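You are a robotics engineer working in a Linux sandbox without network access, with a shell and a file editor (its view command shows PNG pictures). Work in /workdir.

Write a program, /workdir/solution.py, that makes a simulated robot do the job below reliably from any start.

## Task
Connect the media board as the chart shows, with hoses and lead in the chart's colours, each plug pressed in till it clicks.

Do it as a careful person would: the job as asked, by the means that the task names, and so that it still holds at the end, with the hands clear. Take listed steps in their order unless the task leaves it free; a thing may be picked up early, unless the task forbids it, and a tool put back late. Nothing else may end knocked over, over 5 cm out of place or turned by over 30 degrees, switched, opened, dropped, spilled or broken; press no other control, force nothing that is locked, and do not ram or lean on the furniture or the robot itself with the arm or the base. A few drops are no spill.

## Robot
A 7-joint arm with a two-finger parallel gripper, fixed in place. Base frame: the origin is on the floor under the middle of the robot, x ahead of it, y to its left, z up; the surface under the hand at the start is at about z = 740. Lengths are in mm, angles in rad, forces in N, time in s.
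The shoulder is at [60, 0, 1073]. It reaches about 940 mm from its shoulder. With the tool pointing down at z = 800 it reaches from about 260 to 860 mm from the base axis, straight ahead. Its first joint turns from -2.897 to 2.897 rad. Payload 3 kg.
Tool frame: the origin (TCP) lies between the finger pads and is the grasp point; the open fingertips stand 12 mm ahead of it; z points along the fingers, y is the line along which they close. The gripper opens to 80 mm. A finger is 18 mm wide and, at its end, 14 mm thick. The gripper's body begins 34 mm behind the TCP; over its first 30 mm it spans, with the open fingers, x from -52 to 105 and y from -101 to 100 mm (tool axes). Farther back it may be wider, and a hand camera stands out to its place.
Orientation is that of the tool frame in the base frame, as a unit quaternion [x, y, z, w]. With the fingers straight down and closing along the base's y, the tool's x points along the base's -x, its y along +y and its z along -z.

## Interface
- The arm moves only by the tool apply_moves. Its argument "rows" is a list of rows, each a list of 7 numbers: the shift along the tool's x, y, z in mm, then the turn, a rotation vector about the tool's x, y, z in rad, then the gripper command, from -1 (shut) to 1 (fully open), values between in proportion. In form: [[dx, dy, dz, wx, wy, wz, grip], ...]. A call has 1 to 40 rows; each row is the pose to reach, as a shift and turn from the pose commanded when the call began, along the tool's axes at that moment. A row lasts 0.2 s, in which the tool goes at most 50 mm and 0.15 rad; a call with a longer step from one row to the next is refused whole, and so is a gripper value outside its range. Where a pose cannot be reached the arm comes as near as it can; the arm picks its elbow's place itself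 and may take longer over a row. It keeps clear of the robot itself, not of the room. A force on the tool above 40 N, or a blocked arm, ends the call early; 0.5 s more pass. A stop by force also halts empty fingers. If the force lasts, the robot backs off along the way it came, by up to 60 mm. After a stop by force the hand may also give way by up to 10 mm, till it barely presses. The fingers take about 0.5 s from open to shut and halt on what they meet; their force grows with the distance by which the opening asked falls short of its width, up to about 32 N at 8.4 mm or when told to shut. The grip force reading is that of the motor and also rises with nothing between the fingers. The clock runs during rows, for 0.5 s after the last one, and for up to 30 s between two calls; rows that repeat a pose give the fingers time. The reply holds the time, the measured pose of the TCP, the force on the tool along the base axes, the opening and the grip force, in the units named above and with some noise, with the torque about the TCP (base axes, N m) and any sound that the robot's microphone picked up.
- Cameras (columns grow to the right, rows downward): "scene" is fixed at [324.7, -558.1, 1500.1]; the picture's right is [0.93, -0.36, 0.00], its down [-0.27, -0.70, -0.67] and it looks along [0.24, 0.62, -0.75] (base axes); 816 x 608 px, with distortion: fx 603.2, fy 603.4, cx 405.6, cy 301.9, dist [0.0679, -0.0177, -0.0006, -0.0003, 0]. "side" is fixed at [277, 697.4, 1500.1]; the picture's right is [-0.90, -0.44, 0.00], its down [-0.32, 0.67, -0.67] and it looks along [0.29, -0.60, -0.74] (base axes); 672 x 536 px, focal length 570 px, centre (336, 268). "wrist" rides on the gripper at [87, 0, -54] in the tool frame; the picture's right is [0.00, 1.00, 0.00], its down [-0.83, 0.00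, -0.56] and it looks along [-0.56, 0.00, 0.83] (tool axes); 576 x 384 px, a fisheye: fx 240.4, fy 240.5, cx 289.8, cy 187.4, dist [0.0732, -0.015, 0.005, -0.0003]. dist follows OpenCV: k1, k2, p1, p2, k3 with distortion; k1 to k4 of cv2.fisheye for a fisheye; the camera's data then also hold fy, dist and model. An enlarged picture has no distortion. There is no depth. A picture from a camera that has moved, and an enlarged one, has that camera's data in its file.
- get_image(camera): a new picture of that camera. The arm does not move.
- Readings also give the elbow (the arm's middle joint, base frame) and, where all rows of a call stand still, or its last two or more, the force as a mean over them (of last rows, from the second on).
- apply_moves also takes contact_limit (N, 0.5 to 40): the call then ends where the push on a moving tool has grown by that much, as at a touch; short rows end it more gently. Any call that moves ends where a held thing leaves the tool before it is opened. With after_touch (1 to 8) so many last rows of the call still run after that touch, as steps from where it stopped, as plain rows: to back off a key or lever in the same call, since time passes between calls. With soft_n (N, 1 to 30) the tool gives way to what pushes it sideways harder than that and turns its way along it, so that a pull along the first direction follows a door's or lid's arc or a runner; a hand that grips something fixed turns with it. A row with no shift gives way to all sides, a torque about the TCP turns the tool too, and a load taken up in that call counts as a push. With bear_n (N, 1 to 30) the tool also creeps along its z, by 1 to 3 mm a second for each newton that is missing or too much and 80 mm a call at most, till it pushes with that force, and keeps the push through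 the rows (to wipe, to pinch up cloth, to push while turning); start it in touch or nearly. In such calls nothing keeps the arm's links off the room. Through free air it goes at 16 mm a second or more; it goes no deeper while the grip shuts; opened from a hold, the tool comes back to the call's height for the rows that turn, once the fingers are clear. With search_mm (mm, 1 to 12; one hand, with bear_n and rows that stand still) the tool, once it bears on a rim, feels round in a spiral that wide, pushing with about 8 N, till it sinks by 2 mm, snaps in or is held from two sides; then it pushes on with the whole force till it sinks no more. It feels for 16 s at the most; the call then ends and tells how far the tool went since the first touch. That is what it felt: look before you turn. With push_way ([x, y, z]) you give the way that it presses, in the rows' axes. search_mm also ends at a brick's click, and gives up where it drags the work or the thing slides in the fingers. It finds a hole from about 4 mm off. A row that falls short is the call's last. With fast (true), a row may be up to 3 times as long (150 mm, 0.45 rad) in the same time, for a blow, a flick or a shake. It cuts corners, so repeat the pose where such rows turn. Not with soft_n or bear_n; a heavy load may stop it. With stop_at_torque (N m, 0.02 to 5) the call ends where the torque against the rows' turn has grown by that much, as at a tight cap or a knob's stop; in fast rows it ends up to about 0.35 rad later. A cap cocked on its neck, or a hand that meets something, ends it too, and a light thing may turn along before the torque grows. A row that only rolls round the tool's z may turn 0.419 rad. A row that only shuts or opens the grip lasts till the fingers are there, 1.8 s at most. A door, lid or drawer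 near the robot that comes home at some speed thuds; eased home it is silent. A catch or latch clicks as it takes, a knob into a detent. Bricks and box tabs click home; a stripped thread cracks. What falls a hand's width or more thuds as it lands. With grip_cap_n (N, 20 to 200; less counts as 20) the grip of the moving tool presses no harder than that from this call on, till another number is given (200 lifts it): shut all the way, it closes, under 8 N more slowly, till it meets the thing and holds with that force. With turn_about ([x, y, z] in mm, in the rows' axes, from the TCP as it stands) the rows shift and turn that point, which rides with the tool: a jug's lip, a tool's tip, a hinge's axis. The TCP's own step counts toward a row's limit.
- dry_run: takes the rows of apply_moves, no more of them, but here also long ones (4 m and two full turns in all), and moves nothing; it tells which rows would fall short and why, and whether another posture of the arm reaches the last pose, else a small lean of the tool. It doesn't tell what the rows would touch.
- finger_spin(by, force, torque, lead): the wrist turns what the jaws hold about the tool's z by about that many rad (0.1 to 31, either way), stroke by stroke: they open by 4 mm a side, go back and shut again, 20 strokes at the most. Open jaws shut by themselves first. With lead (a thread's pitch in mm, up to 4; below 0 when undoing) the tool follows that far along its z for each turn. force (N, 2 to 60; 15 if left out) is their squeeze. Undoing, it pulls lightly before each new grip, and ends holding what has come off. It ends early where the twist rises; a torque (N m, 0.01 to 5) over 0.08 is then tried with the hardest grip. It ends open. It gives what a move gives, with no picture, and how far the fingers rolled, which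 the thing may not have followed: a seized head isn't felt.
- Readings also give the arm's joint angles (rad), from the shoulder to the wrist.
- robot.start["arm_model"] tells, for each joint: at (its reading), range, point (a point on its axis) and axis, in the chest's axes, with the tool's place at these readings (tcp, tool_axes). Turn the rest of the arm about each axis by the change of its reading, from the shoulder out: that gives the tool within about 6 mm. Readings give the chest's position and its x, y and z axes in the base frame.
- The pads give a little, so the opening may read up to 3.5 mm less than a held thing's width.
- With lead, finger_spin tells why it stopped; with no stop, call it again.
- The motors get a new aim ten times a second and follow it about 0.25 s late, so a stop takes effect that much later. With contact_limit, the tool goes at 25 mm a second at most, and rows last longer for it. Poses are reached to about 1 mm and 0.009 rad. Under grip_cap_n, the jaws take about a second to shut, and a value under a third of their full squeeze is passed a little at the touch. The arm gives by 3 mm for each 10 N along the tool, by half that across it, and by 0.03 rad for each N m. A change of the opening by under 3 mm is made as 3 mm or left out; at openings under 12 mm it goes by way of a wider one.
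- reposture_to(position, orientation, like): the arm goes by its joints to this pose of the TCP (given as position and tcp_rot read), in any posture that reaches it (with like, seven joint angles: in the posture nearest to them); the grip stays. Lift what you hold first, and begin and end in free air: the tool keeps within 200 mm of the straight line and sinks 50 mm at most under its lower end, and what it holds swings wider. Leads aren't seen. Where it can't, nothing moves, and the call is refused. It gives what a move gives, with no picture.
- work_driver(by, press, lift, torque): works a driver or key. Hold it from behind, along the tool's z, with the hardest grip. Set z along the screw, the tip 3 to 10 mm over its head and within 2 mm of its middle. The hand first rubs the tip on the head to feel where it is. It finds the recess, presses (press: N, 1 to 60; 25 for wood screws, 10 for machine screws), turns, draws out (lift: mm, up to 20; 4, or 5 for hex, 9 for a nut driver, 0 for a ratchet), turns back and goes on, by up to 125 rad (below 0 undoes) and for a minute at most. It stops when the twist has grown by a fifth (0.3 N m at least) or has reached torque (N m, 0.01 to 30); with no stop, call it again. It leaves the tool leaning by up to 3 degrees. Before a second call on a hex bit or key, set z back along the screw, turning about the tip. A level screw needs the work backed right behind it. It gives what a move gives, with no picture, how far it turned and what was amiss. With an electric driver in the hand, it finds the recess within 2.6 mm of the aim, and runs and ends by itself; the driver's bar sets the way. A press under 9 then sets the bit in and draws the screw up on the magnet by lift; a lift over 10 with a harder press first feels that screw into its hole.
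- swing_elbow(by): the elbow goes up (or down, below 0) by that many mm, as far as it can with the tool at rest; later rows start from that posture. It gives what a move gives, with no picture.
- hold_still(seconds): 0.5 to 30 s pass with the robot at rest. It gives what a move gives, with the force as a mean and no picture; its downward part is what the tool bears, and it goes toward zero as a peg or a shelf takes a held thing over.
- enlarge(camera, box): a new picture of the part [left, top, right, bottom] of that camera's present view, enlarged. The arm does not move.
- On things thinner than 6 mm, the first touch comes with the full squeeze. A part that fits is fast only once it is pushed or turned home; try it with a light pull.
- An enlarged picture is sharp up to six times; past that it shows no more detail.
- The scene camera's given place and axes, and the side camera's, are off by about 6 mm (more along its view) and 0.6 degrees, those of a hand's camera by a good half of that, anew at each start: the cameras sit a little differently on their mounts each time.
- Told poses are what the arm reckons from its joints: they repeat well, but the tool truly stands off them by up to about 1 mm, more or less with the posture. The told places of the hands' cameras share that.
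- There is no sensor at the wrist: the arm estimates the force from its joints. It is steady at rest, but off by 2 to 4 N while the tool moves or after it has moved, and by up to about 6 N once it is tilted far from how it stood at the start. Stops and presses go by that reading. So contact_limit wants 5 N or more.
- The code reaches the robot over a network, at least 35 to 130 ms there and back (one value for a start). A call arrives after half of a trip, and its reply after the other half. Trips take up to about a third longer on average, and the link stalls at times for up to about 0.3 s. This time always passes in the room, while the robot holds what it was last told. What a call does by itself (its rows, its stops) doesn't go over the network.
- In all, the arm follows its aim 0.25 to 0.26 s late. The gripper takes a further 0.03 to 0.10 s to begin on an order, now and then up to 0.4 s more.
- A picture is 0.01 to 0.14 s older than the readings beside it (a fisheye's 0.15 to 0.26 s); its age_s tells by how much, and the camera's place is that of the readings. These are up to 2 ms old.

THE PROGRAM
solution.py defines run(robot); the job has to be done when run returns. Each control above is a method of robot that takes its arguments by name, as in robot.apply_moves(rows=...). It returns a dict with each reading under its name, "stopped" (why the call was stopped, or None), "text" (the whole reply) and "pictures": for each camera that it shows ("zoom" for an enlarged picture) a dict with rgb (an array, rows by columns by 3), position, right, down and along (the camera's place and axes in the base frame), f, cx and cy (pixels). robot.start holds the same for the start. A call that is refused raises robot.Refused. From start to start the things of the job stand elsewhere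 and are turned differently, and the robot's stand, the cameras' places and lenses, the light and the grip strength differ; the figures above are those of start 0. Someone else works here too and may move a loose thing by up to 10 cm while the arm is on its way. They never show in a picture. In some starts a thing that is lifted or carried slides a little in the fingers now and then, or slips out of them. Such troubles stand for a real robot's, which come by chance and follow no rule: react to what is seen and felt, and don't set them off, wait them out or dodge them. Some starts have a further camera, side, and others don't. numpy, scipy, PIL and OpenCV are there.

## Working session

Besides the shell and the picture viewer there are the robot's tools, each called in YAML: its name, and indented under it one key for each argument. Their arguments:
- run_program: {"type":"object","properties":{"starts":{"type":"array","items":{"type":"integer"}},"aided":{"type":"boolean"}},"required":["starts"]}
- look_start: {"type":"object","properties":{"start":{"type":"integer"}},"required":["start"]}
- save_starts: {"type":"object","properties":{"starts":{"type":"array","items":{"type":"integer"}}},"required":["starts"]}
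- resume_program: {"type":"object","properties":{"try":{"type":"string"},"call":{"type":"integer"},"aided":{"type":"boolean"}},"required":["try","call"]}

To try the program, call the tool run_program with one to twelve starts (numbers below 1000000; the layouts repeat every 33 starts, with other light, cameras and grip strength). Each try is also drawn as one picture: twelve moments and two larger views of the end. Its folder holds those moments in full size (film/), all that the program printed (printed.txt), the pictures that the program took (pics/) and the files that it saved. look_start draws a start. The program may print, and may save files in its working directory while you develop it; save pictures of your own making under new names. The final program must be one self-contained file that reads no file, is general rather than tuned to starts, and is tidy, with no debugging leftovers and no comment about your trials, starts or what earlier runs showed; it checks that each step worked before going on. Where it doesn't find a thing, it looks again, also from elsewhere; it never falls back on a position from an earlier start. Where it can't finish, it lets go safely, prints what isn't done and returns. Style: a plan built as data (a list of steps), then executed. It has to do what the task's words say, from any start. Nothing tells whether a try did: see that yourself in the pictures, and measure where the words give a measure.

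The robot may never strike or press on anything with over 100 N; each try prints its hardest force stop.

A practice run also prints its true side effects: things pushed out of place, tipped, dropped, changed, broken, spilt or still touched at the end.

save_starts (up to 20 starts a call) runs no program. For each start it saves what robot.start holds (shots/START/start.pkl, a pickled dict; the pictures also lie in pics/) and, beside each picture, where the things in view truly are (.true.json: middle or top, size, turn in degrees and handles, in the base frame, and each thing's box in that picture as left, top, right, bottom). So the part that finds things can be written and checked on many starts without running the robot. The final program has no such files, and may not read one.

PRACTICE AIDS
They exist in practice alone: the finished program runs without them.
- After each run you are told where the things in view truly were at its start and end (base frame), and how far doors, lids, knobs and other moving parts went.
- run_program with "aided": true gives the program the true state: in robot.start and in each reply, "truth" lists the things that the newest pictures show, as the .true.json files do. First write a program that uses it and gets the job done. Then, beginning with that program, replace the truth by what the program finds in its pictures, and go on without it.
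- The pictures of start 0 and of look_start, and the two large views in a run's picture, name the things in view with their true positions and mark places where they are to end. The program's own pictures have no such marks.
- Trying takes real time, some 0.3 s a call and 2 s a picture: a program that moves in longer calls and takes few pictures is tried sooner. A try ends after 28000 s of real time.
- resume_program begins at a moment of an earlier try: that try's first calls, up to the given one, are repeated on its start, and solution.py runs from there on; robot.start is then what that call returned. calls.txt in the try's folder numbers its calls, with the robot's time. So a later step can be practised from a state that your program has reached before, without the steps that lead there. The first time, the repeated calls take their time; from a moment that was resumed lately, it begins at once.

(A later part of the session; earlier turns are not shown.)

```bash
cd /workdir && cat src/40_board.py src/50_plugs.py
```

```text
# ---------------------------------------------------------------- finding the board

def socket_points():
    return np.array([(x, y, SOCKET_TOP) for x, y in SOCKETS.values()])


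def spot_board(view):
    """The board's rough frame, from its orange block and blue plate, and how well these fit (0..1)."""
    plan = grid(np.arange(200, 1100, 4), np.arange(-800, 800, 4), [BENCH_HEIGHT + BLOCK_TOP - 8])[:, :, 0]
    orange, blue = likeness(view.rgb, 'orange'), likeness(view.rgb, 'blue')
    mask = ((view.sample(plan, orange) > 0.5) & view.shows(plan)).astype(np.uint8)
    _, _, stats, middles = cv2.connectedComponentsWithStats(cv2.morphologyEx(mask, cv2.MORPH_OPEN, np.ones((4, 4))))
    across = np.linspace(-68, 68, 7)
    patches = [(orange, grid(across, np.linspace(-245, -164, 5), [BLOCK_TOP])),
               (blue, grid(across * 1.1, [-140, -120, -100, 100, 120, 140], [PLATE_TOP])),
               (1 - np.maximum(orange, blue), grid(across, np.linspace(164, 245, 5), [BLOCK_TOP])),
               (1 - np.maximum(orange, blue), grid([-90], np.linspace(-250, 250, 15), [0]))]

    def fits(guesses):
        spins = Rotation.from_euler('z', guesses[:, 2], degrees=True).as_matrix()
        origins = np.column_stack([guesses[:, :2], np.full(len(guesses), BENCH_HEIGHT)])
        total = 1.0
        for image, patch in patches:
            points = patch.reshape(-1, 3) @ spins.transpose(0, 2, 1) + origins[:, None]
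            total = total * (view.sample(points, image) * view.shows(points)).mean(1)
        return total

    best, frame = 0.0, None
    for area, (column, row) in zip(stats[1:, 4], middles[1:]):
        if not 250 < area < 2000:
            continue
        block = plan[int(row), int(column)]
        guesses = np.array([[*(block + 205 * toward(yaw + 90))[:2], yaw] for yaw in range(-180, 180, 3)])
        for step in (8, 3):
            steps = np.arange(-3, 4) * step
            guesses = guesses[fits(guesses).argmax()] + grid(steps, steps, steps / 5).reshape(-1, 3)
        scores = fits(guesses)
        if scores.max() > best:
            x, y, yaw = guesses[scores >= 0.98 * scores.max()].mean(0)
            best, frame = scores.max(), Pose(np.array([x, y, BENCH_HEIGHT]), turn(UP, yaw))
    return best, frame


def ring_centres(view, frame):
    """Points at the height of the sockets' mouths where the view shows a bore inside a rim."""
    cell = 0.33
    plan = frame.outer(grid(np.arange(-105, 105, cell), np.arange(-230, 230, cell), [SOCKET_TOP])[:, :, 0])
    grey = cv2.GaussianBlur(view.sample(plan).mean(2), (0, 0), 0.8)
    slope = cv2.Sobel(grey, cv2.CV_32F, 0, 1) + 1j * cv2.Sobel(grey, cv2.CV_32F, 1, 0)
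    edges = slope ** 2 / (np.abs(slope) ** 2 + 0.1 ** 2)
    span = np.arange(-31, 32) * cell
    offset = span[:, None] + 1j * span[None] + 1e-9

    def circle(radius):
        weight = np.exp(-0.5 * ((np.abs(offset) - radius) / 0.35) ** 2)
        kernel = weight / weight.sum() * (offset / np.abs(offset)) ** 2
        return (cv2.filter2D(edges.real.astype(np.float32), -1, kernel.real)
                + cv2.filter2D(edges.imag.astype(np.float32), -1, kernel.imag))

    score = (circle(8.7) + np.maximum(circle(4.3), circle(3.3))) * view.shows(plan, 20)
    return plan[(score > 0.7) & (score >= cv2.dilate(score, np.ones((41, 41))))]


def name_rings(rings, frame):
    """Matches ring centres to the pattern of the sockets: a list of (socket number, centre)."""
    best = []
    seen = frame.inner(rings)
    for yaw, scale in itertools.product(np.arange(-6, 6.1, 1), np.arange(0.88, 1.125, 0.015)):
        offsets = seen[None] - (socket_points() @ turn(UP, yaw).T * [scale, scale, 1])[:, None]
        for shift in offsets[norm(offsets) < 45]:
            pairs = np.argwhere(norm(offsets - shift) < 3.0)
            if len(pairs) > max(len(best), 3):
                best = pairs
    return [(socket, rings[ring]) for socket, ring in best]


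def adjust_board(sightings, frame):
    """Fits the wrist camera's mount and the board's frame to (view, socket number, pixel) sightings."""
    def unpack(x):
        return Pose(x[:3], Rotation.from_rotvec(x[3:6], degrees=True).as_matrix()), frame @ Pose(x[6:9], turn(UP, x[9]))

    def misfits(x):
        mount, board = unpack(x)
        sockets = board.outer(socket_points())
        for view, _, _ in sightings:
            view.pose = view.told @ mount
        pixels = [view.project(sockets[socket]) - pixel for view, socket, pixel in sightings]
        return np.concatenate([*pixels, x[:3] / 6, x[3:6] / 0.7, np.full(4, x[8] / 0.7)])

    fit = least_squares(misfits, np.zeros(10), loss='soft_l1')
    return *unpack(fit.x), np.median(np.abs(fit.fun[:2 * len(sightings)]))


# ---------------------------------------------------------------- finding plugs and hoses

# A plug along its axis, from the middle of its body: collar end, body, tip end.
COLLAR_END, BODY_HALF, TIP_END = -22.0, 11.82, 24.92
BODY_RADIUS = 7.55
HOSE_LENGTH = 256.0
HOSE_RADII, LEAD_RADII = (3.94, 4.48, 3.0), (2.97, 4.4, 2.2)


@dataclass
class Plug:
    """The middle of a plug's body, its axis toward the tip, and how well it fits the pictures (0..1)."""
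    at: np.ndarray
    axis: np.ndarray
    fit: float = 1.0

    @property
    def tip(self):
        return self.at + TIP_END * self.axis

    @property
    def collar(self):
        return self.at + COLLAR_END * self.axis


def directions(count):
    """Unit vectors spread evenly over the sphere."""
    z = 1 - (2 * np.arange(count) + 1) / count
    angle = np.arange(count) * np.pi * (3 - np.sqrt(5))
    return np.column_stack([np.sqrt(1 - z * z) * np.cos(angle), np.sqrt(1 - z * z) * np.sin(angle), z])


def contrast(one, other, half):
    """The difference of two samples' colours, from 0 to 1; it is 0.5 where they are half apart."""
    apart = norm(one[..., :3] - other[..., :3])
    return apart / (apart + half)


def climb(merit, plug, slacks, last_slack):
    """The plug of the highest merit(at, axis, slack) near this one, by a random search that narrows down."""
    random = np.random.default_rng(0)
    mean, cover = np.concatenate([plug.at, 18 * plug.axis]), (1.25 * slacks[0]) ** 2 * np.eye(6)
    for slack in slacks:
        tries = random.multivariate_normal(mean, cover, 160)
        tries[:, 3:] = 18 * unit(tries[:, 3:])
        best = tries[np.argsort(-merit(tries[:, :3], tries[:, 3:] / 18, slack))[:16]]
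        cover = 0.3 * cover + 0.7 * (best - mean).T @ (best - mean) / len(best)
        mean = best.mean(0)
    at, axis = mean[None, :3], unit(mean[None, 3:])
    return Plug(at[0], axis[0], float(merit(at, axis, last_slack)[0]))


class Sight:
    """What some views tell about the plugs and hoses of one colour."""
    BODY, TIP, COLLAR, HOSE = range(4)

    def __init__(self, views, colour):
        self.views = views
        lead = colour == 'black'
        self.radii = tip, collar, hose = LEAD_RADII if lead else HOSE_RADII
        colours = (colour, 'steel', colour, colour) if lead else (colour, 'brass', 'steel', colour)
        self.layers = []
        for view in views:
            rgb = cv2.GaussianBlur(view.balanced(), (0, 0), 0.6)
            looks = {name: likeness(rgb, name) for name in set(colours)}
            self.layers.append(np.dstack([np.sqrt(rgb + 0.02), *(looks[name] for name in colours)]).astype(np.float32))
        # Points of the outline: part, place along and across the axis, radius of the rim they lie on, outward normal.
        half = ([(self.BODY, along, BODY_RADIUS, 0, 0, 1) for along in (-9, -3, 3, 9)]
                + [(self.BODY, end * BODY_HALF, 6, 4.8, end, 0) for end in (-1, 1)]
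                + [(self.TIP, along, tip, 0, 0, 1) for along in (17, 21.5)]
                + [(self.TIP, TIP_END, 0.8, tip - 1.6, 1, 0)]
                + [(self.COLLAR, -19.5, collar, 0, 0, 1)]
                + [(self.HOSE, along, hose, 0, 0, 1) for along in (-27, -33)])
        outline = np.array(half, float)
        self.outline = np.vstack([outline, outline * [1, 1, -1, 1, 1, -1]])

    def score(self, at, axis, slack, near=None):
        """How well plugs with these middles and axes fit the views, with outlines allowed to be slack mm off."""
        part, along, across, rim, out_along, out_across = self.outline.T
        part = part.astype(int)
        share = (part[:, None] == np.arange(4)) / np.maximum(np.bincount(part, minlength=4), 1)
        total, weights = np.full(len(at), 0.1), 0.2
        for view, layers in zip(self.views, self.layers):
            seen = view.shows(at if near is None else near, 12)
            if not seen.any():
                continue
            ray = unit(at - view.pose.at)[:, None]
            away = np.sum(axis[:, None] * ray, -1)
            side = unit(np.cross(axis[:, None], ray))
            ahead = np.cross(ray, side)
            edge = (at[:, None] + along[:, None] * axis[:, None] + across[:, None] * side
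                    + (out_along * rim * np.abs(away))[..., None] * ahead)
            out = out_along[:, None] * ahead + out_across[:, None] * side
            sharp = contrast(view.sample(edge - slack * out, layers), view.sample(edge + slack * out, layers), 0.12)
            core = view.sample(edge - 2 * out, layers)[:, np.arange(len(part)), 3 + part]
            beyond = (np.abs(along) - BODY_HALF) * np.sqrt(1.0001 - away ** 2) - 6 * away * np.sign(along)
            hidden = np.maximum(ramp(beyond, 1, -1) * (part != self.BODY), ~view.shows(edge))
            sharp, core = sharp + hidden * (0.35 - sharp), core + hidden * (0.55 - core)
            fit = np.prod(((0.1 + sharp @ share) * (0.15 + 0.85 * core @ share)) ** [0.45, 0.25, 0.15, 0.15], axis=1)
            total, weights = total + seen * np.sqrt(fit), weights + seen
        return (total / weights) ** 2

    def refine(self, plug, penalty):
        """The best fitting plug near this one; penalty(at, axis) is taken off the fit."""
        def merit(at, axis, slack):
            return self.score(at, axis, slack, plug.at) - penalty(at, axis)
        return climb(merit, plug, np.geomspace(2.0, 0.5, 12), 1.2)

    def held(self, expected):
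        """The plug between the fingers; the one view and the plugs are in the tool frame."""
        view, layers = self.views[0], self.layers[0]
        tip, collar, _ = self.radii
        # Edges clear of the fingers: part, place along and across the axis, place toward the camera (with the end
        # face hidden, and with it showing), outward normal, weight.
        half = np.array([(self.TIP, along, tip, 0, 0, 0, 1, 1) for along in (14, 16, 18, 20, 21)]
                        + [(self.COLLAR, along, collar, 0, 0, 0, 1, 1) for along in (-16, -18, -20)]
                        + [(self.BODY, along, BODY_RADIUS, 0, 0, 0, 1, 0.8) for along in (7, 10)]
                        + [(self.TIP, TIP_END, 0.5, tip - 1.5, 1.5 - tip, 1, 0, 2),
                           (self.TIP, TIP_END - 0.8, tip - 0.7, 0, 0, 0.55, 0.83, 1),
                           (self.BODY, BODY_HALF, 1.5, 7.4, tip - 0.3, 1, 0, 1.5),
                           (self.BODY, BODY_HALF, 4.7, 5.8, -5.8, 1, 0, 1),
                           (self.BODY, BODY_HALF, 6.2, 4.1, -4.1, 1, 0, 1),
                           (self.BODY, -BODY_HALF, 1.5, 7.4, 4.1, -1, 0, 2),
                           (self.BODY, -BODY_HALF, 5.5, 5.0, -5.0, -1, 0, 1),
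                           (self.COLLAR, COLLAR_END, collar - 0.8, 2.5, -2.5, -1, 0, 1)])
        edges = np.vstack([half, half * [1, 1, -1, 1, 1, 1, -1, 1]])
        part, along, _, hidden, showing, out_along, _, weight = edges.T

        def merit(at, axis, slack):
            side = unit(np.cross(axis, view.pose.at - at))
            front = np.cross(side, axis)
            facing = out_along * (np.sum((view.pose.at - at) * axis, 1)[:, None] - along) > 0
            axes = np.stack([axis, side], 1)
            edge = at[:, None] + edges[:, 1:3] @ axes + np.where(facing, showing, hidden)[..., None] * front[:, None]
            out = edges[:, 5:7] @ axes
            sharp = sum(contrast(view.sample(edge - reach * out, layers), view.sample(edge + reach * out, layers), 0.2)
                        for reach in (slack, slack / 2)) / 2
            core = view.sample(edge - 1.5 * out, layers)[:, np.arange(len(part)), 3 + part.astype(int)]
            return ((sharp * (0.6 + 0.4 * core)) @ weight / weight.sum()
                    - 0.05 * np.maximum(0, np.abs(at[:, 1]) - 1) - 0.5 * np.maximum(0, np.abs(axis[:, 1]) - 0.03)
                    - 0.001 * norm(at - expected.at) - 0.03 * norm(axis - expected.axis))

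        places = expected.at + grid(np.arange(-9, 9.1, 0.75), [0], np.arange(-9, 9.1, 0.75)).reshape(-1, 3)
        starts = []
        for pitch in range(-42, 43, 7):
            axis = turn([0, 1, 0], pitch) @ expected.axis
            merits = merit(places, np.tile(axis, (len(places), 1)), 1.0)
            starts.append(Plug(places[merits.argmax()], axis, merits.max()))
        starts = sorted(starts, key=lambda plug: -plug.fit)[:3]
        return max((climb(merit, start, np.geomspace(0.8, 0.16, 16), 0.3) for start in (expected, *starts)),
                   key=lambda plug: plug.fit)

    def volume(self, points):
        """For a 3D array of points: how much each looks like each part, and like the inside of a body."""
        flat = points.reshape(len(points), -1, 3)
        parts, solid, count = 0.0, 1.0, 1e-3
        for view, layers in zip(self.views, self.layers):
            seen = view.shows(flat)
            if seen.any():
                size = max(1, int(6 * view.lens['f'] / np.median(view.pose.inner(flat[seen])[:, 2])))
                body = cv2.blur(layers[..., 3], (size, size))
                thick = cv2.erode(body, cv2.getStructuringElement(cv2.MORPH_ELLIPSE, (size, size)))
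                values = view.sample(flat, np.dstack([layers[..., 3:], thick]))
                parts, count = parts + values[..., :4] * seen[..., None], count + seen
                solid = solid * np.where(seen, 0.1 + 0.9 * values[..., 4], 1.0)
        if np.isscalar(count):
            raise Trouble('the place is in none of the pictures')
        return (parts / count[..., None]).reshape(-1, 4), (solid ** (1 / np.maximum(count, 1)) * (count > 0.5)).ravel()

    def plugs(self, frame, low, high, penalty, most=8):
        """The plugs with their middles in a box of the frame, best first."""
        cell, border = 3.0, 33.0
        points = grid(*(np.arange(a - border, b + border + cell, cell) for a, b in zip(low, high)))
        parts, solid = self.volume(frame.outer(points))
        strides = np.array([points.shape[1] * points.shape[2], points.shape[2], 1])
        points = points.reshape(-1, 3)
        seeds = np.flatnonzero((solid > 0.6) & np.all((points >= low) & (points <= high), axis=1))
        if not len(seeds):
            return []
        axes = directions(300)
        rough = np.ones((len(seeds), len(axes)), np.float32)
        for part, along in ((self.BODY, -8), (self.BODY, 8), (self.TIP, 20), (self.COLLAR, -18), (self.HOSE, -29)):
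            rough *= 0.1 + parts[:, part][seeds[:, None] + np.rint(axes * along / cell).astype(int) @ strides]
        picked = np.flatnonzero(rough > 0.25)
        if not len(picked):
            return []
        seed, way = np.unravel_index(picked[np.argsort(-rough.ravel()[picked])[:20000]], rough.shape)
        at, axis = frame.outer(points[seeds[seed]]), axes[way] @ frame.axes.T
        scores = self.score(at, axis, 2.5) - penalty(at, axis)
        found = []
        while len(found) < most and scores.max() > 0.3:
            best = scores.argmax()
            found.append(self.refine(Plug(at[best], axis[best]), penalty))
            scores[(norm(at - at[best]) < 14) & (axis @ axis[best] > 0)] = 0
        found.sort(key=lambda plug: -plug.fit)
        return [plug for n, plug in enumerate(found) if all(norm(plug.at - other.at) > 12 for other in found[:n])]
```

```bash
cd /workdir && cat src/60_room.py src/65_ways.py
```

```text
# ---------------------------------------------------------------- room for the hand

OPEN_GAP = 23.0


def hand_boxes(gap):
    """The hand as boxes in the tool frame, the six of the fingers first: their bounds and their axes."""
    g = gap / 2
    fingers = [(-9, 9, g, g + 14, -6, 12), (-10, 10, g, g + 20, -18, -6), (-11, 11, g, g + 27, -34, -18)]
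    fingers += [(x0, x1, -y1, -y0, z0, z1) for x0, x1, y0, y1, z0, z1 in fingers]
    body = [(-19, 19, -101, 101, -55, -34), (-25, 25, -101, 101, -80, -55), (-32, 32, -101, 101, -105, -80),
            (-52, -25, -21, 21, -82, -46), (-50, 50, -50, 50, -260, -108)]
    camera = [(26, 54, -13, 13, -117, -91), (-27, 26, -5, 5, -110, -88)]
    axes = [np.eye(3)] * len(fingers + body) + [turn([0, 1, 0], -34)] * len(camera)
    return np.array(fingers + body + camera, float).reshape(-1, 3, 2), np.array(axes)


def hand_distances(points, gap):
    """The distance of each tool-frame point from each box of the hand; it is negative inside."""
    bounds, axes = hand_boxes(gap)
    points = (points @ axes).swapaxes(0, 1)
    beyond = np.maximum(bounds[:, :, 0] - points, points - bounds[:, :, 1])
    return norm(np.maximum(beyond, 0)) + np.minimum(beyond.max(-1), 0)


def bow(one, other, count=40):
    """The likely course of a hose between two plugs."""
    t = np.linspace(0, 1, count)[:, None]
    for reach in range(20, 260, 10):
        knots = one.collar, one.collar - reach * one.axis, other.collar - reach * other.axis, other.collar
        curve = sum(weight * t ** n * (1 - t) ** (3 - n) * knots[n] for n, weight in enumerate((1, 3, 3, 1)))
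        if norm(np.diff(curve, axis=0)).sum() > HOSE_LENGTH:
            break
    return curve


def wrist_heading(heading, place):
    """The heading, counted within the range through which the wrist can turn at this place."""
    least = azimuth(place) - 175
    return (heading - least) % 360 + least


def heading_and_lean(pose):
    """Splits a tool pose into its heading and its lean (a rotation vector)."""
    _, _, z, w = Rotation.from_matrix(pose.axes @ upright(pose.at, 0).axes.T).as_quat()
    heading = wrist_heading(2 * np.degrees(np.arctan2(z, w)), pose.at)
    return heading, rotvec(pose.axes @ upright(pose.at, heading).axes.T)


def blend(one, other, part):
    """A pose between two others, turning the way that keeps the wrist off its stops."""
    heading, lean = (a + (b - a) * part for a, b in zip(heading_and_lean(one), heading_and_lean(other)))
    pose = upright(one.at + (other.at - one.at) * part, heading)
    return Pose(pose.at, Rotation.from_rotvec(lean).as_matrix() @ pose.axes)


def holding(held, at, axis, closing):
    """The tool pose that puts a held plug (tool frame) at a place and axis, the fingers closing along a direction."""
    def frame(origin, first, second):
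        third = unit(np.cross(first, second))
        return Pose(origin, np.column_stack([first, np.cross(third, first), third]))
    return frame(at, axis, closing) @ frame(held.at, held.axis, [0, 1, 0]).inverse()


def leaning(held, at, heading, tilt=0, side=0):
    """The tool pose that holds a plug tip down with this heading, its hose end then tilted toward a side."""
    tipped = turn(toward(side + 90), tilt)
    return holding(held, at, tipped @ -UP, tipped @ toward(heading + 90))


def above(pose, distance):
    """The pose raised as steeply as the plane between the fingers allows."""
    closing = pose.axes[:, 1]
    return pose.shifted(distance * unit(UP - closing[2] * closing))


def fingertip_hold(slant, back):
    """A plug in the fingertips, slanted against the fingers so that its hose passes the palm."""
    axis = turn([0, 1, 0], slant) @ UP
    return Plug(back * axis + 9 * np.cross(axis, [0, np.sign(slant), 0]), axis)


class Board:
    """The measured board, with what has been plugged into it."""

    def __init__(self, frame):
        self.frame = frame
        self.seated = {}
        self.hoses = {}
        layers = [(PLATE, PLATE_TOP), *itertools.product(BLOCKS.values(), (BLOCK_TOP, BLOCK_TOP - 13))]
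        faces = [grid(np.linspace(x0, x1, (x1 - x0) // 7), np.linspace(y0, y1, (y1 - y0) // 7), [top]).reshape(-1, 3)
                 for (x0, x1, y0, y1), top in layers]
        rims = [socket_points() + 9.7 * toward(angle) for angle in range(0, 360, 45)]
        self.solid = frame.outer(np.vstack(faces + rims))

    def mouth(self, socket):
        return self.frame.outer([*SOCKETS[socket], SOCKET_TOP])

    def plug_in(self, socket):
        return Plug(self.mouth(socket) + BODY_HALF * UP, -UP)

    def seat(self, step):
        """Notes that the step's plug is home, and how its hose now runs from that socket."""
        plug = self.plug_in(step.socket)
        self.seated[step.socket] = step.colour
        if step.mate:
            self.hoses[step.socket] = bow(plug, self.plug_in(step.mate))
            self.hoses[step.mate] = self.hoses[step.socket][::-1]
        else:
            tail = self.toward(step.tail - 6)
            self.hoses[step.socket] = bow(plug, Plug(self.mouth(step.socket) + 200 * tail - 32 * UP, unit(tail - UP)))

    def rise(self, socket, views):
        """How far over the socket's rim its plug's colour begins, in the clearest view; 12 mm at the most."""
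        shares = []
        for view in views:
            front = unit((view.pose.at - self.mouth(socket)) * [1, 1, 0])
            patch = grid([6.9], np.linspace(-3, 3, 5), np.arange(0.1, 12, 0.2))[0] @ [front, np.cross(front, UP), UP]
            seen = view.sample(self.mouth(socket) + patch, view.balanced())
            shares.append(np.mean(likeness(seen, self.seated[socket]) > 0.25))
        return 12 * (1 - max(shares))

    def unseat(self, socket):
        del self.seated[socket], self.hoses[socket]

    def toward(self, degrees):
        return self.frame.axes @ toward(degrees)

    def height_over(self, points):
        """How far points are over the bench, plate or block under them."""
        x, y, z = np.moveaxis(self.frame.inner(points), -1, 0)
        top = np.zeros_like(z)
        for (x0, x1, y0, y1), level in [(PLATE, PLATE_TOP), *((block, BLOCK_TOP) for block in BLOCKS.values())]:
            top = np.where((x > x0) & (x < x1) & (y > y0) & (y < y1), level, top)
        return z - top

    def unlikely(self, at, axis):
        """A penalty for loose plugs that would be sunk in something, afloat, or pointing upward."""
        low = np.minimum(self.height_over(at) - 7, self.height_over(at + TIP_END * axis) - 2)
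        return 0.02 * np.maximum(0, -1.5 - low) + 0.04 * ramp(low, 2, 12) + 0.1 * ramp(axis[:, 2], 0.05, 0.6)

    def on_the_left(self, plug):
        """Whether the hose of a lying plug is beside the supply half of the board."""
        return self.frame.inner(plug.at - 150 * plug.axis)[1] > 40

    def settled(self, plug):
        """The plug as seen; one that is nearly flat on the bench is taken to be just that."""
        height = plug.at[2] - self.frame.at[2]
        if height > 10 or abs(plug.axis[2]) > 0.15:
            return plug
        return Plug(plug.at + (BODY_RADIUS - height) * UP, unit(plug.axis * [1, 1, 0]), plug.fit)

    def clutter(self, views, place, plug, colour):
        """Points on top of the hoses and plugs that lie around a place, except for one plug and its hose."""
        x, y, _ = self.frame.inner(place)
        span = np.arange(-170, 171, 2)
        cells = grid(x + span, y + span, [5])[:, :, 0]
        plan = self.frame.outer(cells)
        along = (plan - plug.at) @ plug.axis
        aside = norm(plan - plug.at - np.clip(along, -170, TIP_END)[..., None] * plug.axis)
        samples = [view.sample(plan, view.balanced()) for view in views]
        taken = np.zeros(along.shape, bool)
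        for name in COLOURS:
            seen = np.min([likeness(rgb, name) for rgb in samples], axis=0) > 0.5
            taken |= seen & ((aside > 22) if name == colour else (aside > 12) | (along < COLLAR_END - 6))
        taken &= (cells[..., 0] > BENCH[0] + 4) & (cells[..., 1] < BENCH[3] - 4) & (self.height_over(plan) > 0)
        taken = cv2.morphologyEx(taken.astype(np.uint8), cv2.MORPH_OPEN, np.ones((2, 2)))
        thick = cv2.morphologyEx(taken, cv2.MORPH_OPEN, np.ones((6, 6)))
        return np.vstack([plan[taken > 0] + UP, plan[thick > 0] + 5 * UP, plan[thick > 0] + 9 * UP])

    def clearance(self, pose, gap):
        """How far the fingers, and the rest of the hand, are from anything hard. The fingers may near the bench."""
        plugs = [self.mouth(socket) + height * UP + 7 * toward(angle)
                 for socket in self.seated for height in (12, 24, 34) for angle in (0, 90, 180, 270)]
        points = pose.inner(np.vstack([self.solid, *plugs]))
        points = points[(np.abs(points[:, 1]) < 125) & (points[:, 2] < 35) & (np.abs(points[:, 0] - 30) < 105)]
        apart = hand_distances(points, gap).min(0, initial=22.0)
        bounds, axes = hand_boxes(gap)
        corners = np.array([list(itertools.product(*box)) for box in bounds]) @ axes.transpose(0, 2, 1)
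        x, y, z = np.moveaxis(self.frame.inner(pose.outer(corners)), -1, 0)
        chart = np.maximum(0.9 * (92 + 0.49 * z - x), z - 275)
        neighbours = np.maximum(np.minimum(y - BENCH[2], BENCH[3] + 90 - y), z - np.where(y < 0, 170, 90))
        z[:6] += 5
        apart = np.minimum(apart, np.minimum(z, np.minimum(chart, neighbours)).min(1))
        return apart[:6].min(), apart[6:].min()

    def hose_clearance(self, pose, gap, but=None):
        """How far the hand is from the hoses that stand on the board."""
        curves = [curve for socket, curve in self.hoses.items() if socket != but]
        return hand_distances(pose.inner(np.vstack(curves)), gap).min() - 3 if curves else np.inf


# ---------------------------------------------------------------- planning the hand's ways

OVER = 24.0
ROLL = 85.0
OVERHANG = 130.0
NUDGING_GAP = 11.0
FLAT_HOLDS = ((37, 7), (40, 8), (43, 8.5), (46, 8.5), (51, 8), (57, 7))
STEEP_HOLDS = ((65, 4), (90, 0), (-90, 0))
# How the lead's first plug comes to its socket: distance, height, heading against the final one, tilt and its side.
LEAD_LANDING = ((200, 230, 65, 90, 105), (190, 170, 75, 75, 120), (160, 120, 80, 45, 140), (120, 90, 72, 18, 155),
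                (70, 70, 44, 8, 150), (25, 50, 12, 3, 140))


@dataclass
class Step:
    """One plug to press in. Directions are azimuths in the board's frame.

    The hand looks along the heading as it presses. For a hose's first plug, tail tells where the other end is
    to come to rest; for its second plug, mate names the socket of the first.
    """
    colour: str
    socket: str
    heading: float
    tail: float = None
    mate: str = None


@dataclass
class Grasp:
    """A way to take a plug: the tool's pose, the plug in the tool frame, and how awkward it is."""
    plug: Plug
    pose: Pose
    held: Plug
    cost: float

    def is_like(self, other):
        return norm(self.plug.at - other.plug.at) < 15 and angle_between(self.pose, other.pose) < 14


def shortfall(value, wanted):
    return max(0.0, wanted - value)


def route(board, begin, goal):
    """A way for the empty hand between two poses, as low as is clear."""
    count = int(max(3, norm(goal.at - begin.at) / 35, abs(heading_and_lean(goal)[0] - heading_and_lean(begin)[0]) / 18))
    direct = [blend(begin, goal, part) for part in np.linspace(0, 1, count + 1)]
    for height in (0, 120, 170, 220, 270):
        way = [pose.shifted(UP * shortfall(pose.at[2], board.frame.at[2] + height)) for pose in direct]
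        if all(min(board.clearance(pose, OPEN_GAP)) > 15 and board.hose_clearance(pose, OPEN_GAP) > 22 for pose in way[1:-1]):
            break
    return way + [goal]


def grasps(board, step, plug, clutter, holds=FLAT_HOLDS):
    """The ways to take a plug that leave the hand clear of hard things, best first."""
    plug = board.settled(plug)
    heading = wrist_heading(azimuth(-plug.axis), plug.at)
    behind = (plug.at - clutter) @ plug.axis
    covered = behind[(behind > 20) & (norm(np.cross(plug.at - clutter, plug.axis)) < 8)].min(initial=170)
    found = []
    for (slant, back), roll in itertools.product(holds, range(-72, 73, 6)):
        held = fingertip_hold(slant, back)
        pose = holding(held, plug.at, plug.axis, turn(plug.axis, roll) @ toward(heading + 90 * np.sign(slant)))
        fingers, hand = board.clearance(pose, OPEN_GAP)
        if fingers < 1.5 or hand < 3 or min(board.clearance(above(pose, 30), OPEN_GAP)) < 2:
            continue
        crowding = shortfall(hand_distances(pose.inner(clutter), OPEN_GAP).min(initial=9), 2.5)
        cost = (roll ** 2 / 400 + 2 * abs(abs(slant) - 38) + 3 * shortfall(fingers, 5) + 2 * shortfall(hand, 8) + 20 * crowding
                + shortfall(board.hose_clearance(pose, OPEN_GAP, step.mate), 0))
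        if step.mate:
            pivot = board.mouth(step.mate)
            swing = azimuth(board.mouth(step.socket) - pivot) % 360 - azimuth(plug.at - pivot) % 360
            cost += 0.15 * abs(step.heading - heading + roll - 2 * swing)
        else:
            cost += 0.03 * abs(heading - 70) + 0.15 * (170 - covered) + (0 if board.on_the_left(plug) else 10)
        found.append(Grasp(plug, pose, held, cost))
    return sorted(found, key=lambda grasp: grasp.cost)


def seats(board, step, held, heading, spread=36, leans=(0,)):
    """A few tool poses, about this heading, with which the held plug is home in its socket; best first."""
    rated = []
    for off, lean in itertools.product(range(-spread, spread + 1, 2), leans):
        closing = board.toward(heading + off + 90)
        axis = turn(closing, lean) @ -UP
        pose = holding(held, board.plug_in(step.socket).at - 18 * (UP + axis), axis, closing)
        fingers, hand = board.clearance(pose, OPEN_GAP)
        if min(fingers, hand) > 1:
            rated.append((abs(off) + 12 * lean + 2 * shortfall(hand, 6)
                          + shortfall(board.hose_clearance(pose, OPEN_GAP, step.mate), 3), pose))
    found = []
    for _, pose in sorted(rated, key=lambda seat: seat[0]):
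        if all(angle_between(pose, other) > 11 for other in found):
            found.append(pose)
    return found


def lifting(board, grasp, pivot, side):
    """Lifts a hose by one plug, which stays level, and turns it to a side with its tail hanging under the pivot."""
    at, held = grasp.plug.at, grasp.held
    lying = wrist_heading(azimuth(-grasp.plug.axis), at)
    x, y, _ = board.frame.inner(at + 220 * toward(lying))
    hanging = board.frame.outer([np.clip(x, -230, -140), np.clip(y, -250, 220), 300])
    hanging[:2] *= min(1, 680 / norm(hanging[:2]))
    lifted = hanging - OVERHANG * toward(lying)
    way = [above(grasp.pose, 25)]
    way += [leaning(held, at + (lifted - at) * [onward, onward, up], lying, 90, lying)
            for onward, up in ((0.15, 0.38), (0.55, 0.7))]
    for part in np.linspace(0, 1, 2 + int(abs(side - lying) / 35)):
        heading = lying + part * (side - lying)
        way.append(leaning(held, hanging + part * (pivot - hanging) - OVERHANG * toward(heading), heading, 90, heading))
    return way


def first_hose_way(board, step, grasp, seat):
    """Brings a hose's first plug over its socket; the stiff hose sets its tail down by itself.

    A hose keeps the way that it was first bent. So the plug is rolled while it is still level, and only then
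    set upright: the tail then hangs beside the hand and lands in front of the board.
    """
    held, mouth = grasp.held, board.mouth(step.socket)
    pivot = board.frame.outer([-130, 0.5 * SOCKETS[step.socket][1] + 110, 320])
    side, tail = azimuth(pivot) + 50, azimuth(board.toward(step.tail)) % 360
    roll = min(tail - heading_and_lean(seat)[0], ROLL)
    top = mouth + 50 * toward(tail) + 333 * UP
    top[:2] *= max(1, 700 / norm(top[:2]))
    way = lifting(board, grasp, pivot, side)
    station = way[-1].at
    way += [leaning(held, station + onward * (top - station), side - part * ROLL, tilt, side)
            for part, tilt, onward in ((0.5, 85, 0), (0.9, 70, 0), (1.1, 50, 0.15), (1.1, 20, 0.5))]
    way += [leaning(held, top, heading - roll, 10, heading) for heading in np.linspace(side, tail, 4)]
    way += [leaning(held, mouth + out * toward(tail) + height * UP, tail - roll, tilt, tail)
            for out, height, tilt in ((65, 240, 10), (60, 120, 10), (30, 70, 5), (8, 42, 0))]
    return way


def first_lead_way(board, step, grasp, seat, swerve):
    """Sets the tail of the limp lead down on the open bench, and trails the lead from there to its socket."""
    mouth, outward = board.mouth(step.socket), board.toward(step.tail + 33)
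    yaw, final = azimuth(board.toward(0)), heading_and_lean(seat)[0]
    way = lifting(board, grasp, mouth + 170 * board.toward(step.tail) + 250 * UP, yaw + 85)
    for out, height, turned, tilt, side in LEAD_LANDING:
        heading = final + turned + swerve * np.sin(np.radians(2 * tilt))
        way.append(leaning(grasp.held, mouth + out * outward + height * UP, heading, tilt, yaw + side))
    return way


def second_way(board, step, grasp, seat, swerve):
    """Swings the free plug round its seated mate and brings it over the socket."""
    over = seat.shifted(45 * UP)
    lifted = above(grasp.pose, 40)
    pivot = board.frame.inner(board.mouth(step.mate))
    ends = board.frame.inner([lifted.at, over.at]) - pivot
    way = [above(grasp.pose, 25), lifted]
    for part in np.linspace(0, 1, 7):
        angle = np.interp(part, [0, 1], [azimuth(end) % 360 for end in ends])
        place = pivot + np.interp(part, [0, 1], norm(ends[:, :2])) * toward(angle)
        axes = turn(UP, swerve * np.sin(np.pi * part ** 1.6)) @ blend(lifted, over, part).axes
        way.append(Pose(board.frame.outer([*place[:2], 135 if part else 110]), axes))
    return way + [over]


def ways_to_socket(board, step, grasp):
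    """Yields ways from a grasp to the pose in which the plug is home, the likeliest first.

    A swerve turns the hand aside and back on the way, which can take the wrist round its stretched posture.
    """
    for seat in seats(board, step, grasp.held, step.heading):
        if step.mate:
            ways = (second_way(board, step, grasp, seat, swerve) for swerve in (0, 75, 100))
        elif step.colour == 'black':
            ways = (first_lead_way(board, step, grasp, seat, swerve) for swerve in (20, 0))
        else:
            ways = [first_hose_way(board, step, grasp, seat)]
        yield from (way + [seat.shifted(OVER * UP), seat] for way in ways)


def withdrawal(seat):
    """The way of the opened hand back from a seated plug."""
    along = seat.axes[:, 2]
    return [seat.shifted(-70 * along), seat.shifted(20 * UP - 120 * along)]


def clear_places(board, step, plug):
    """How a plug might be laid on the open bench: at the end of its tether, or drawn on along its hose."""
    if step.mate:
        foot = board.mouth(step.mate) + (BODY_RADIUS + 1.5 - SOCKET_TOP) * UP
        return [Plug(foot + 225 * board.toward(angle), board.toward(angle)) for angle in range(144, 205, 6)]
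    onward = np.arange(40, 150, 25) * (1 if plug.axis[1] > 0 else -1)
    lines = np.clip(board.frame.inner(plug.at)[1] + onward, -440, 360)
    places = board.frame.outer(grid(np.arange(-270, -185, 20), lines, [BODY_RADIUS + 1.5]).reshape(-1, 3))
    return [Plug(place, unit((plug.axis + (place - plug.at) / 300) * [0.5, 1, 0])) for place in places]


def best_places(board, step, plug, places, clutter):
    """The few of these places from which the plug is easiest to take again."""
    def awkwardness(place):
        return 0.1 * norm(place.at - plug.at) - norm(place.at - clutter).min(initial=45)

    rated = [(grasp.cost + awkwardness(place), place) for place in sorted(places, key=awkwardness)[:8]
             for grasp in grasps(board, step, place, clutter, FLAT_HOLDS[1::2])[:1]]
    return [place for _, place in sorted(rated, key=lambda entry: entry[0])[:3]]


def clearing_way(step, grasp, place):
    """Draws a plug to a place and lays it down there. A tethered one goes high, to lift its hose off the sockets."""
    lifted = above(grasp.pose, 100 if step.mate else 45)
    laid = holding(grasp.held, place.at, place.axis, np.cross(place.axis, UP) * np.sign(grasp.held.axis[0]))
    return [above(grasp.pose, 25), lifted, laid.shifted((lifted.at - laid.at) * UP), above(laid, 25), laid]


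def nudging_pose(board, plug):
    """The pose with the most room in which the narrowly parted fingertips sit astride a plug."""
    heading = (azimuth(plug.axis) + 80) % 180 - 80
    poses = [Pose(plug.at, turn(plug.axis, roll) @ upright(plug.at, heading).axes) for roll in (0, 10, -10, 20, -20, 30, -30)]
    poses = [pose.shifted(-17 * pose.axes[:, 2]) for pose in poses]
    return max(poses, key=lambda pose: min(*board.clearance(pose, NUDGING_GAP), 2.5))
```

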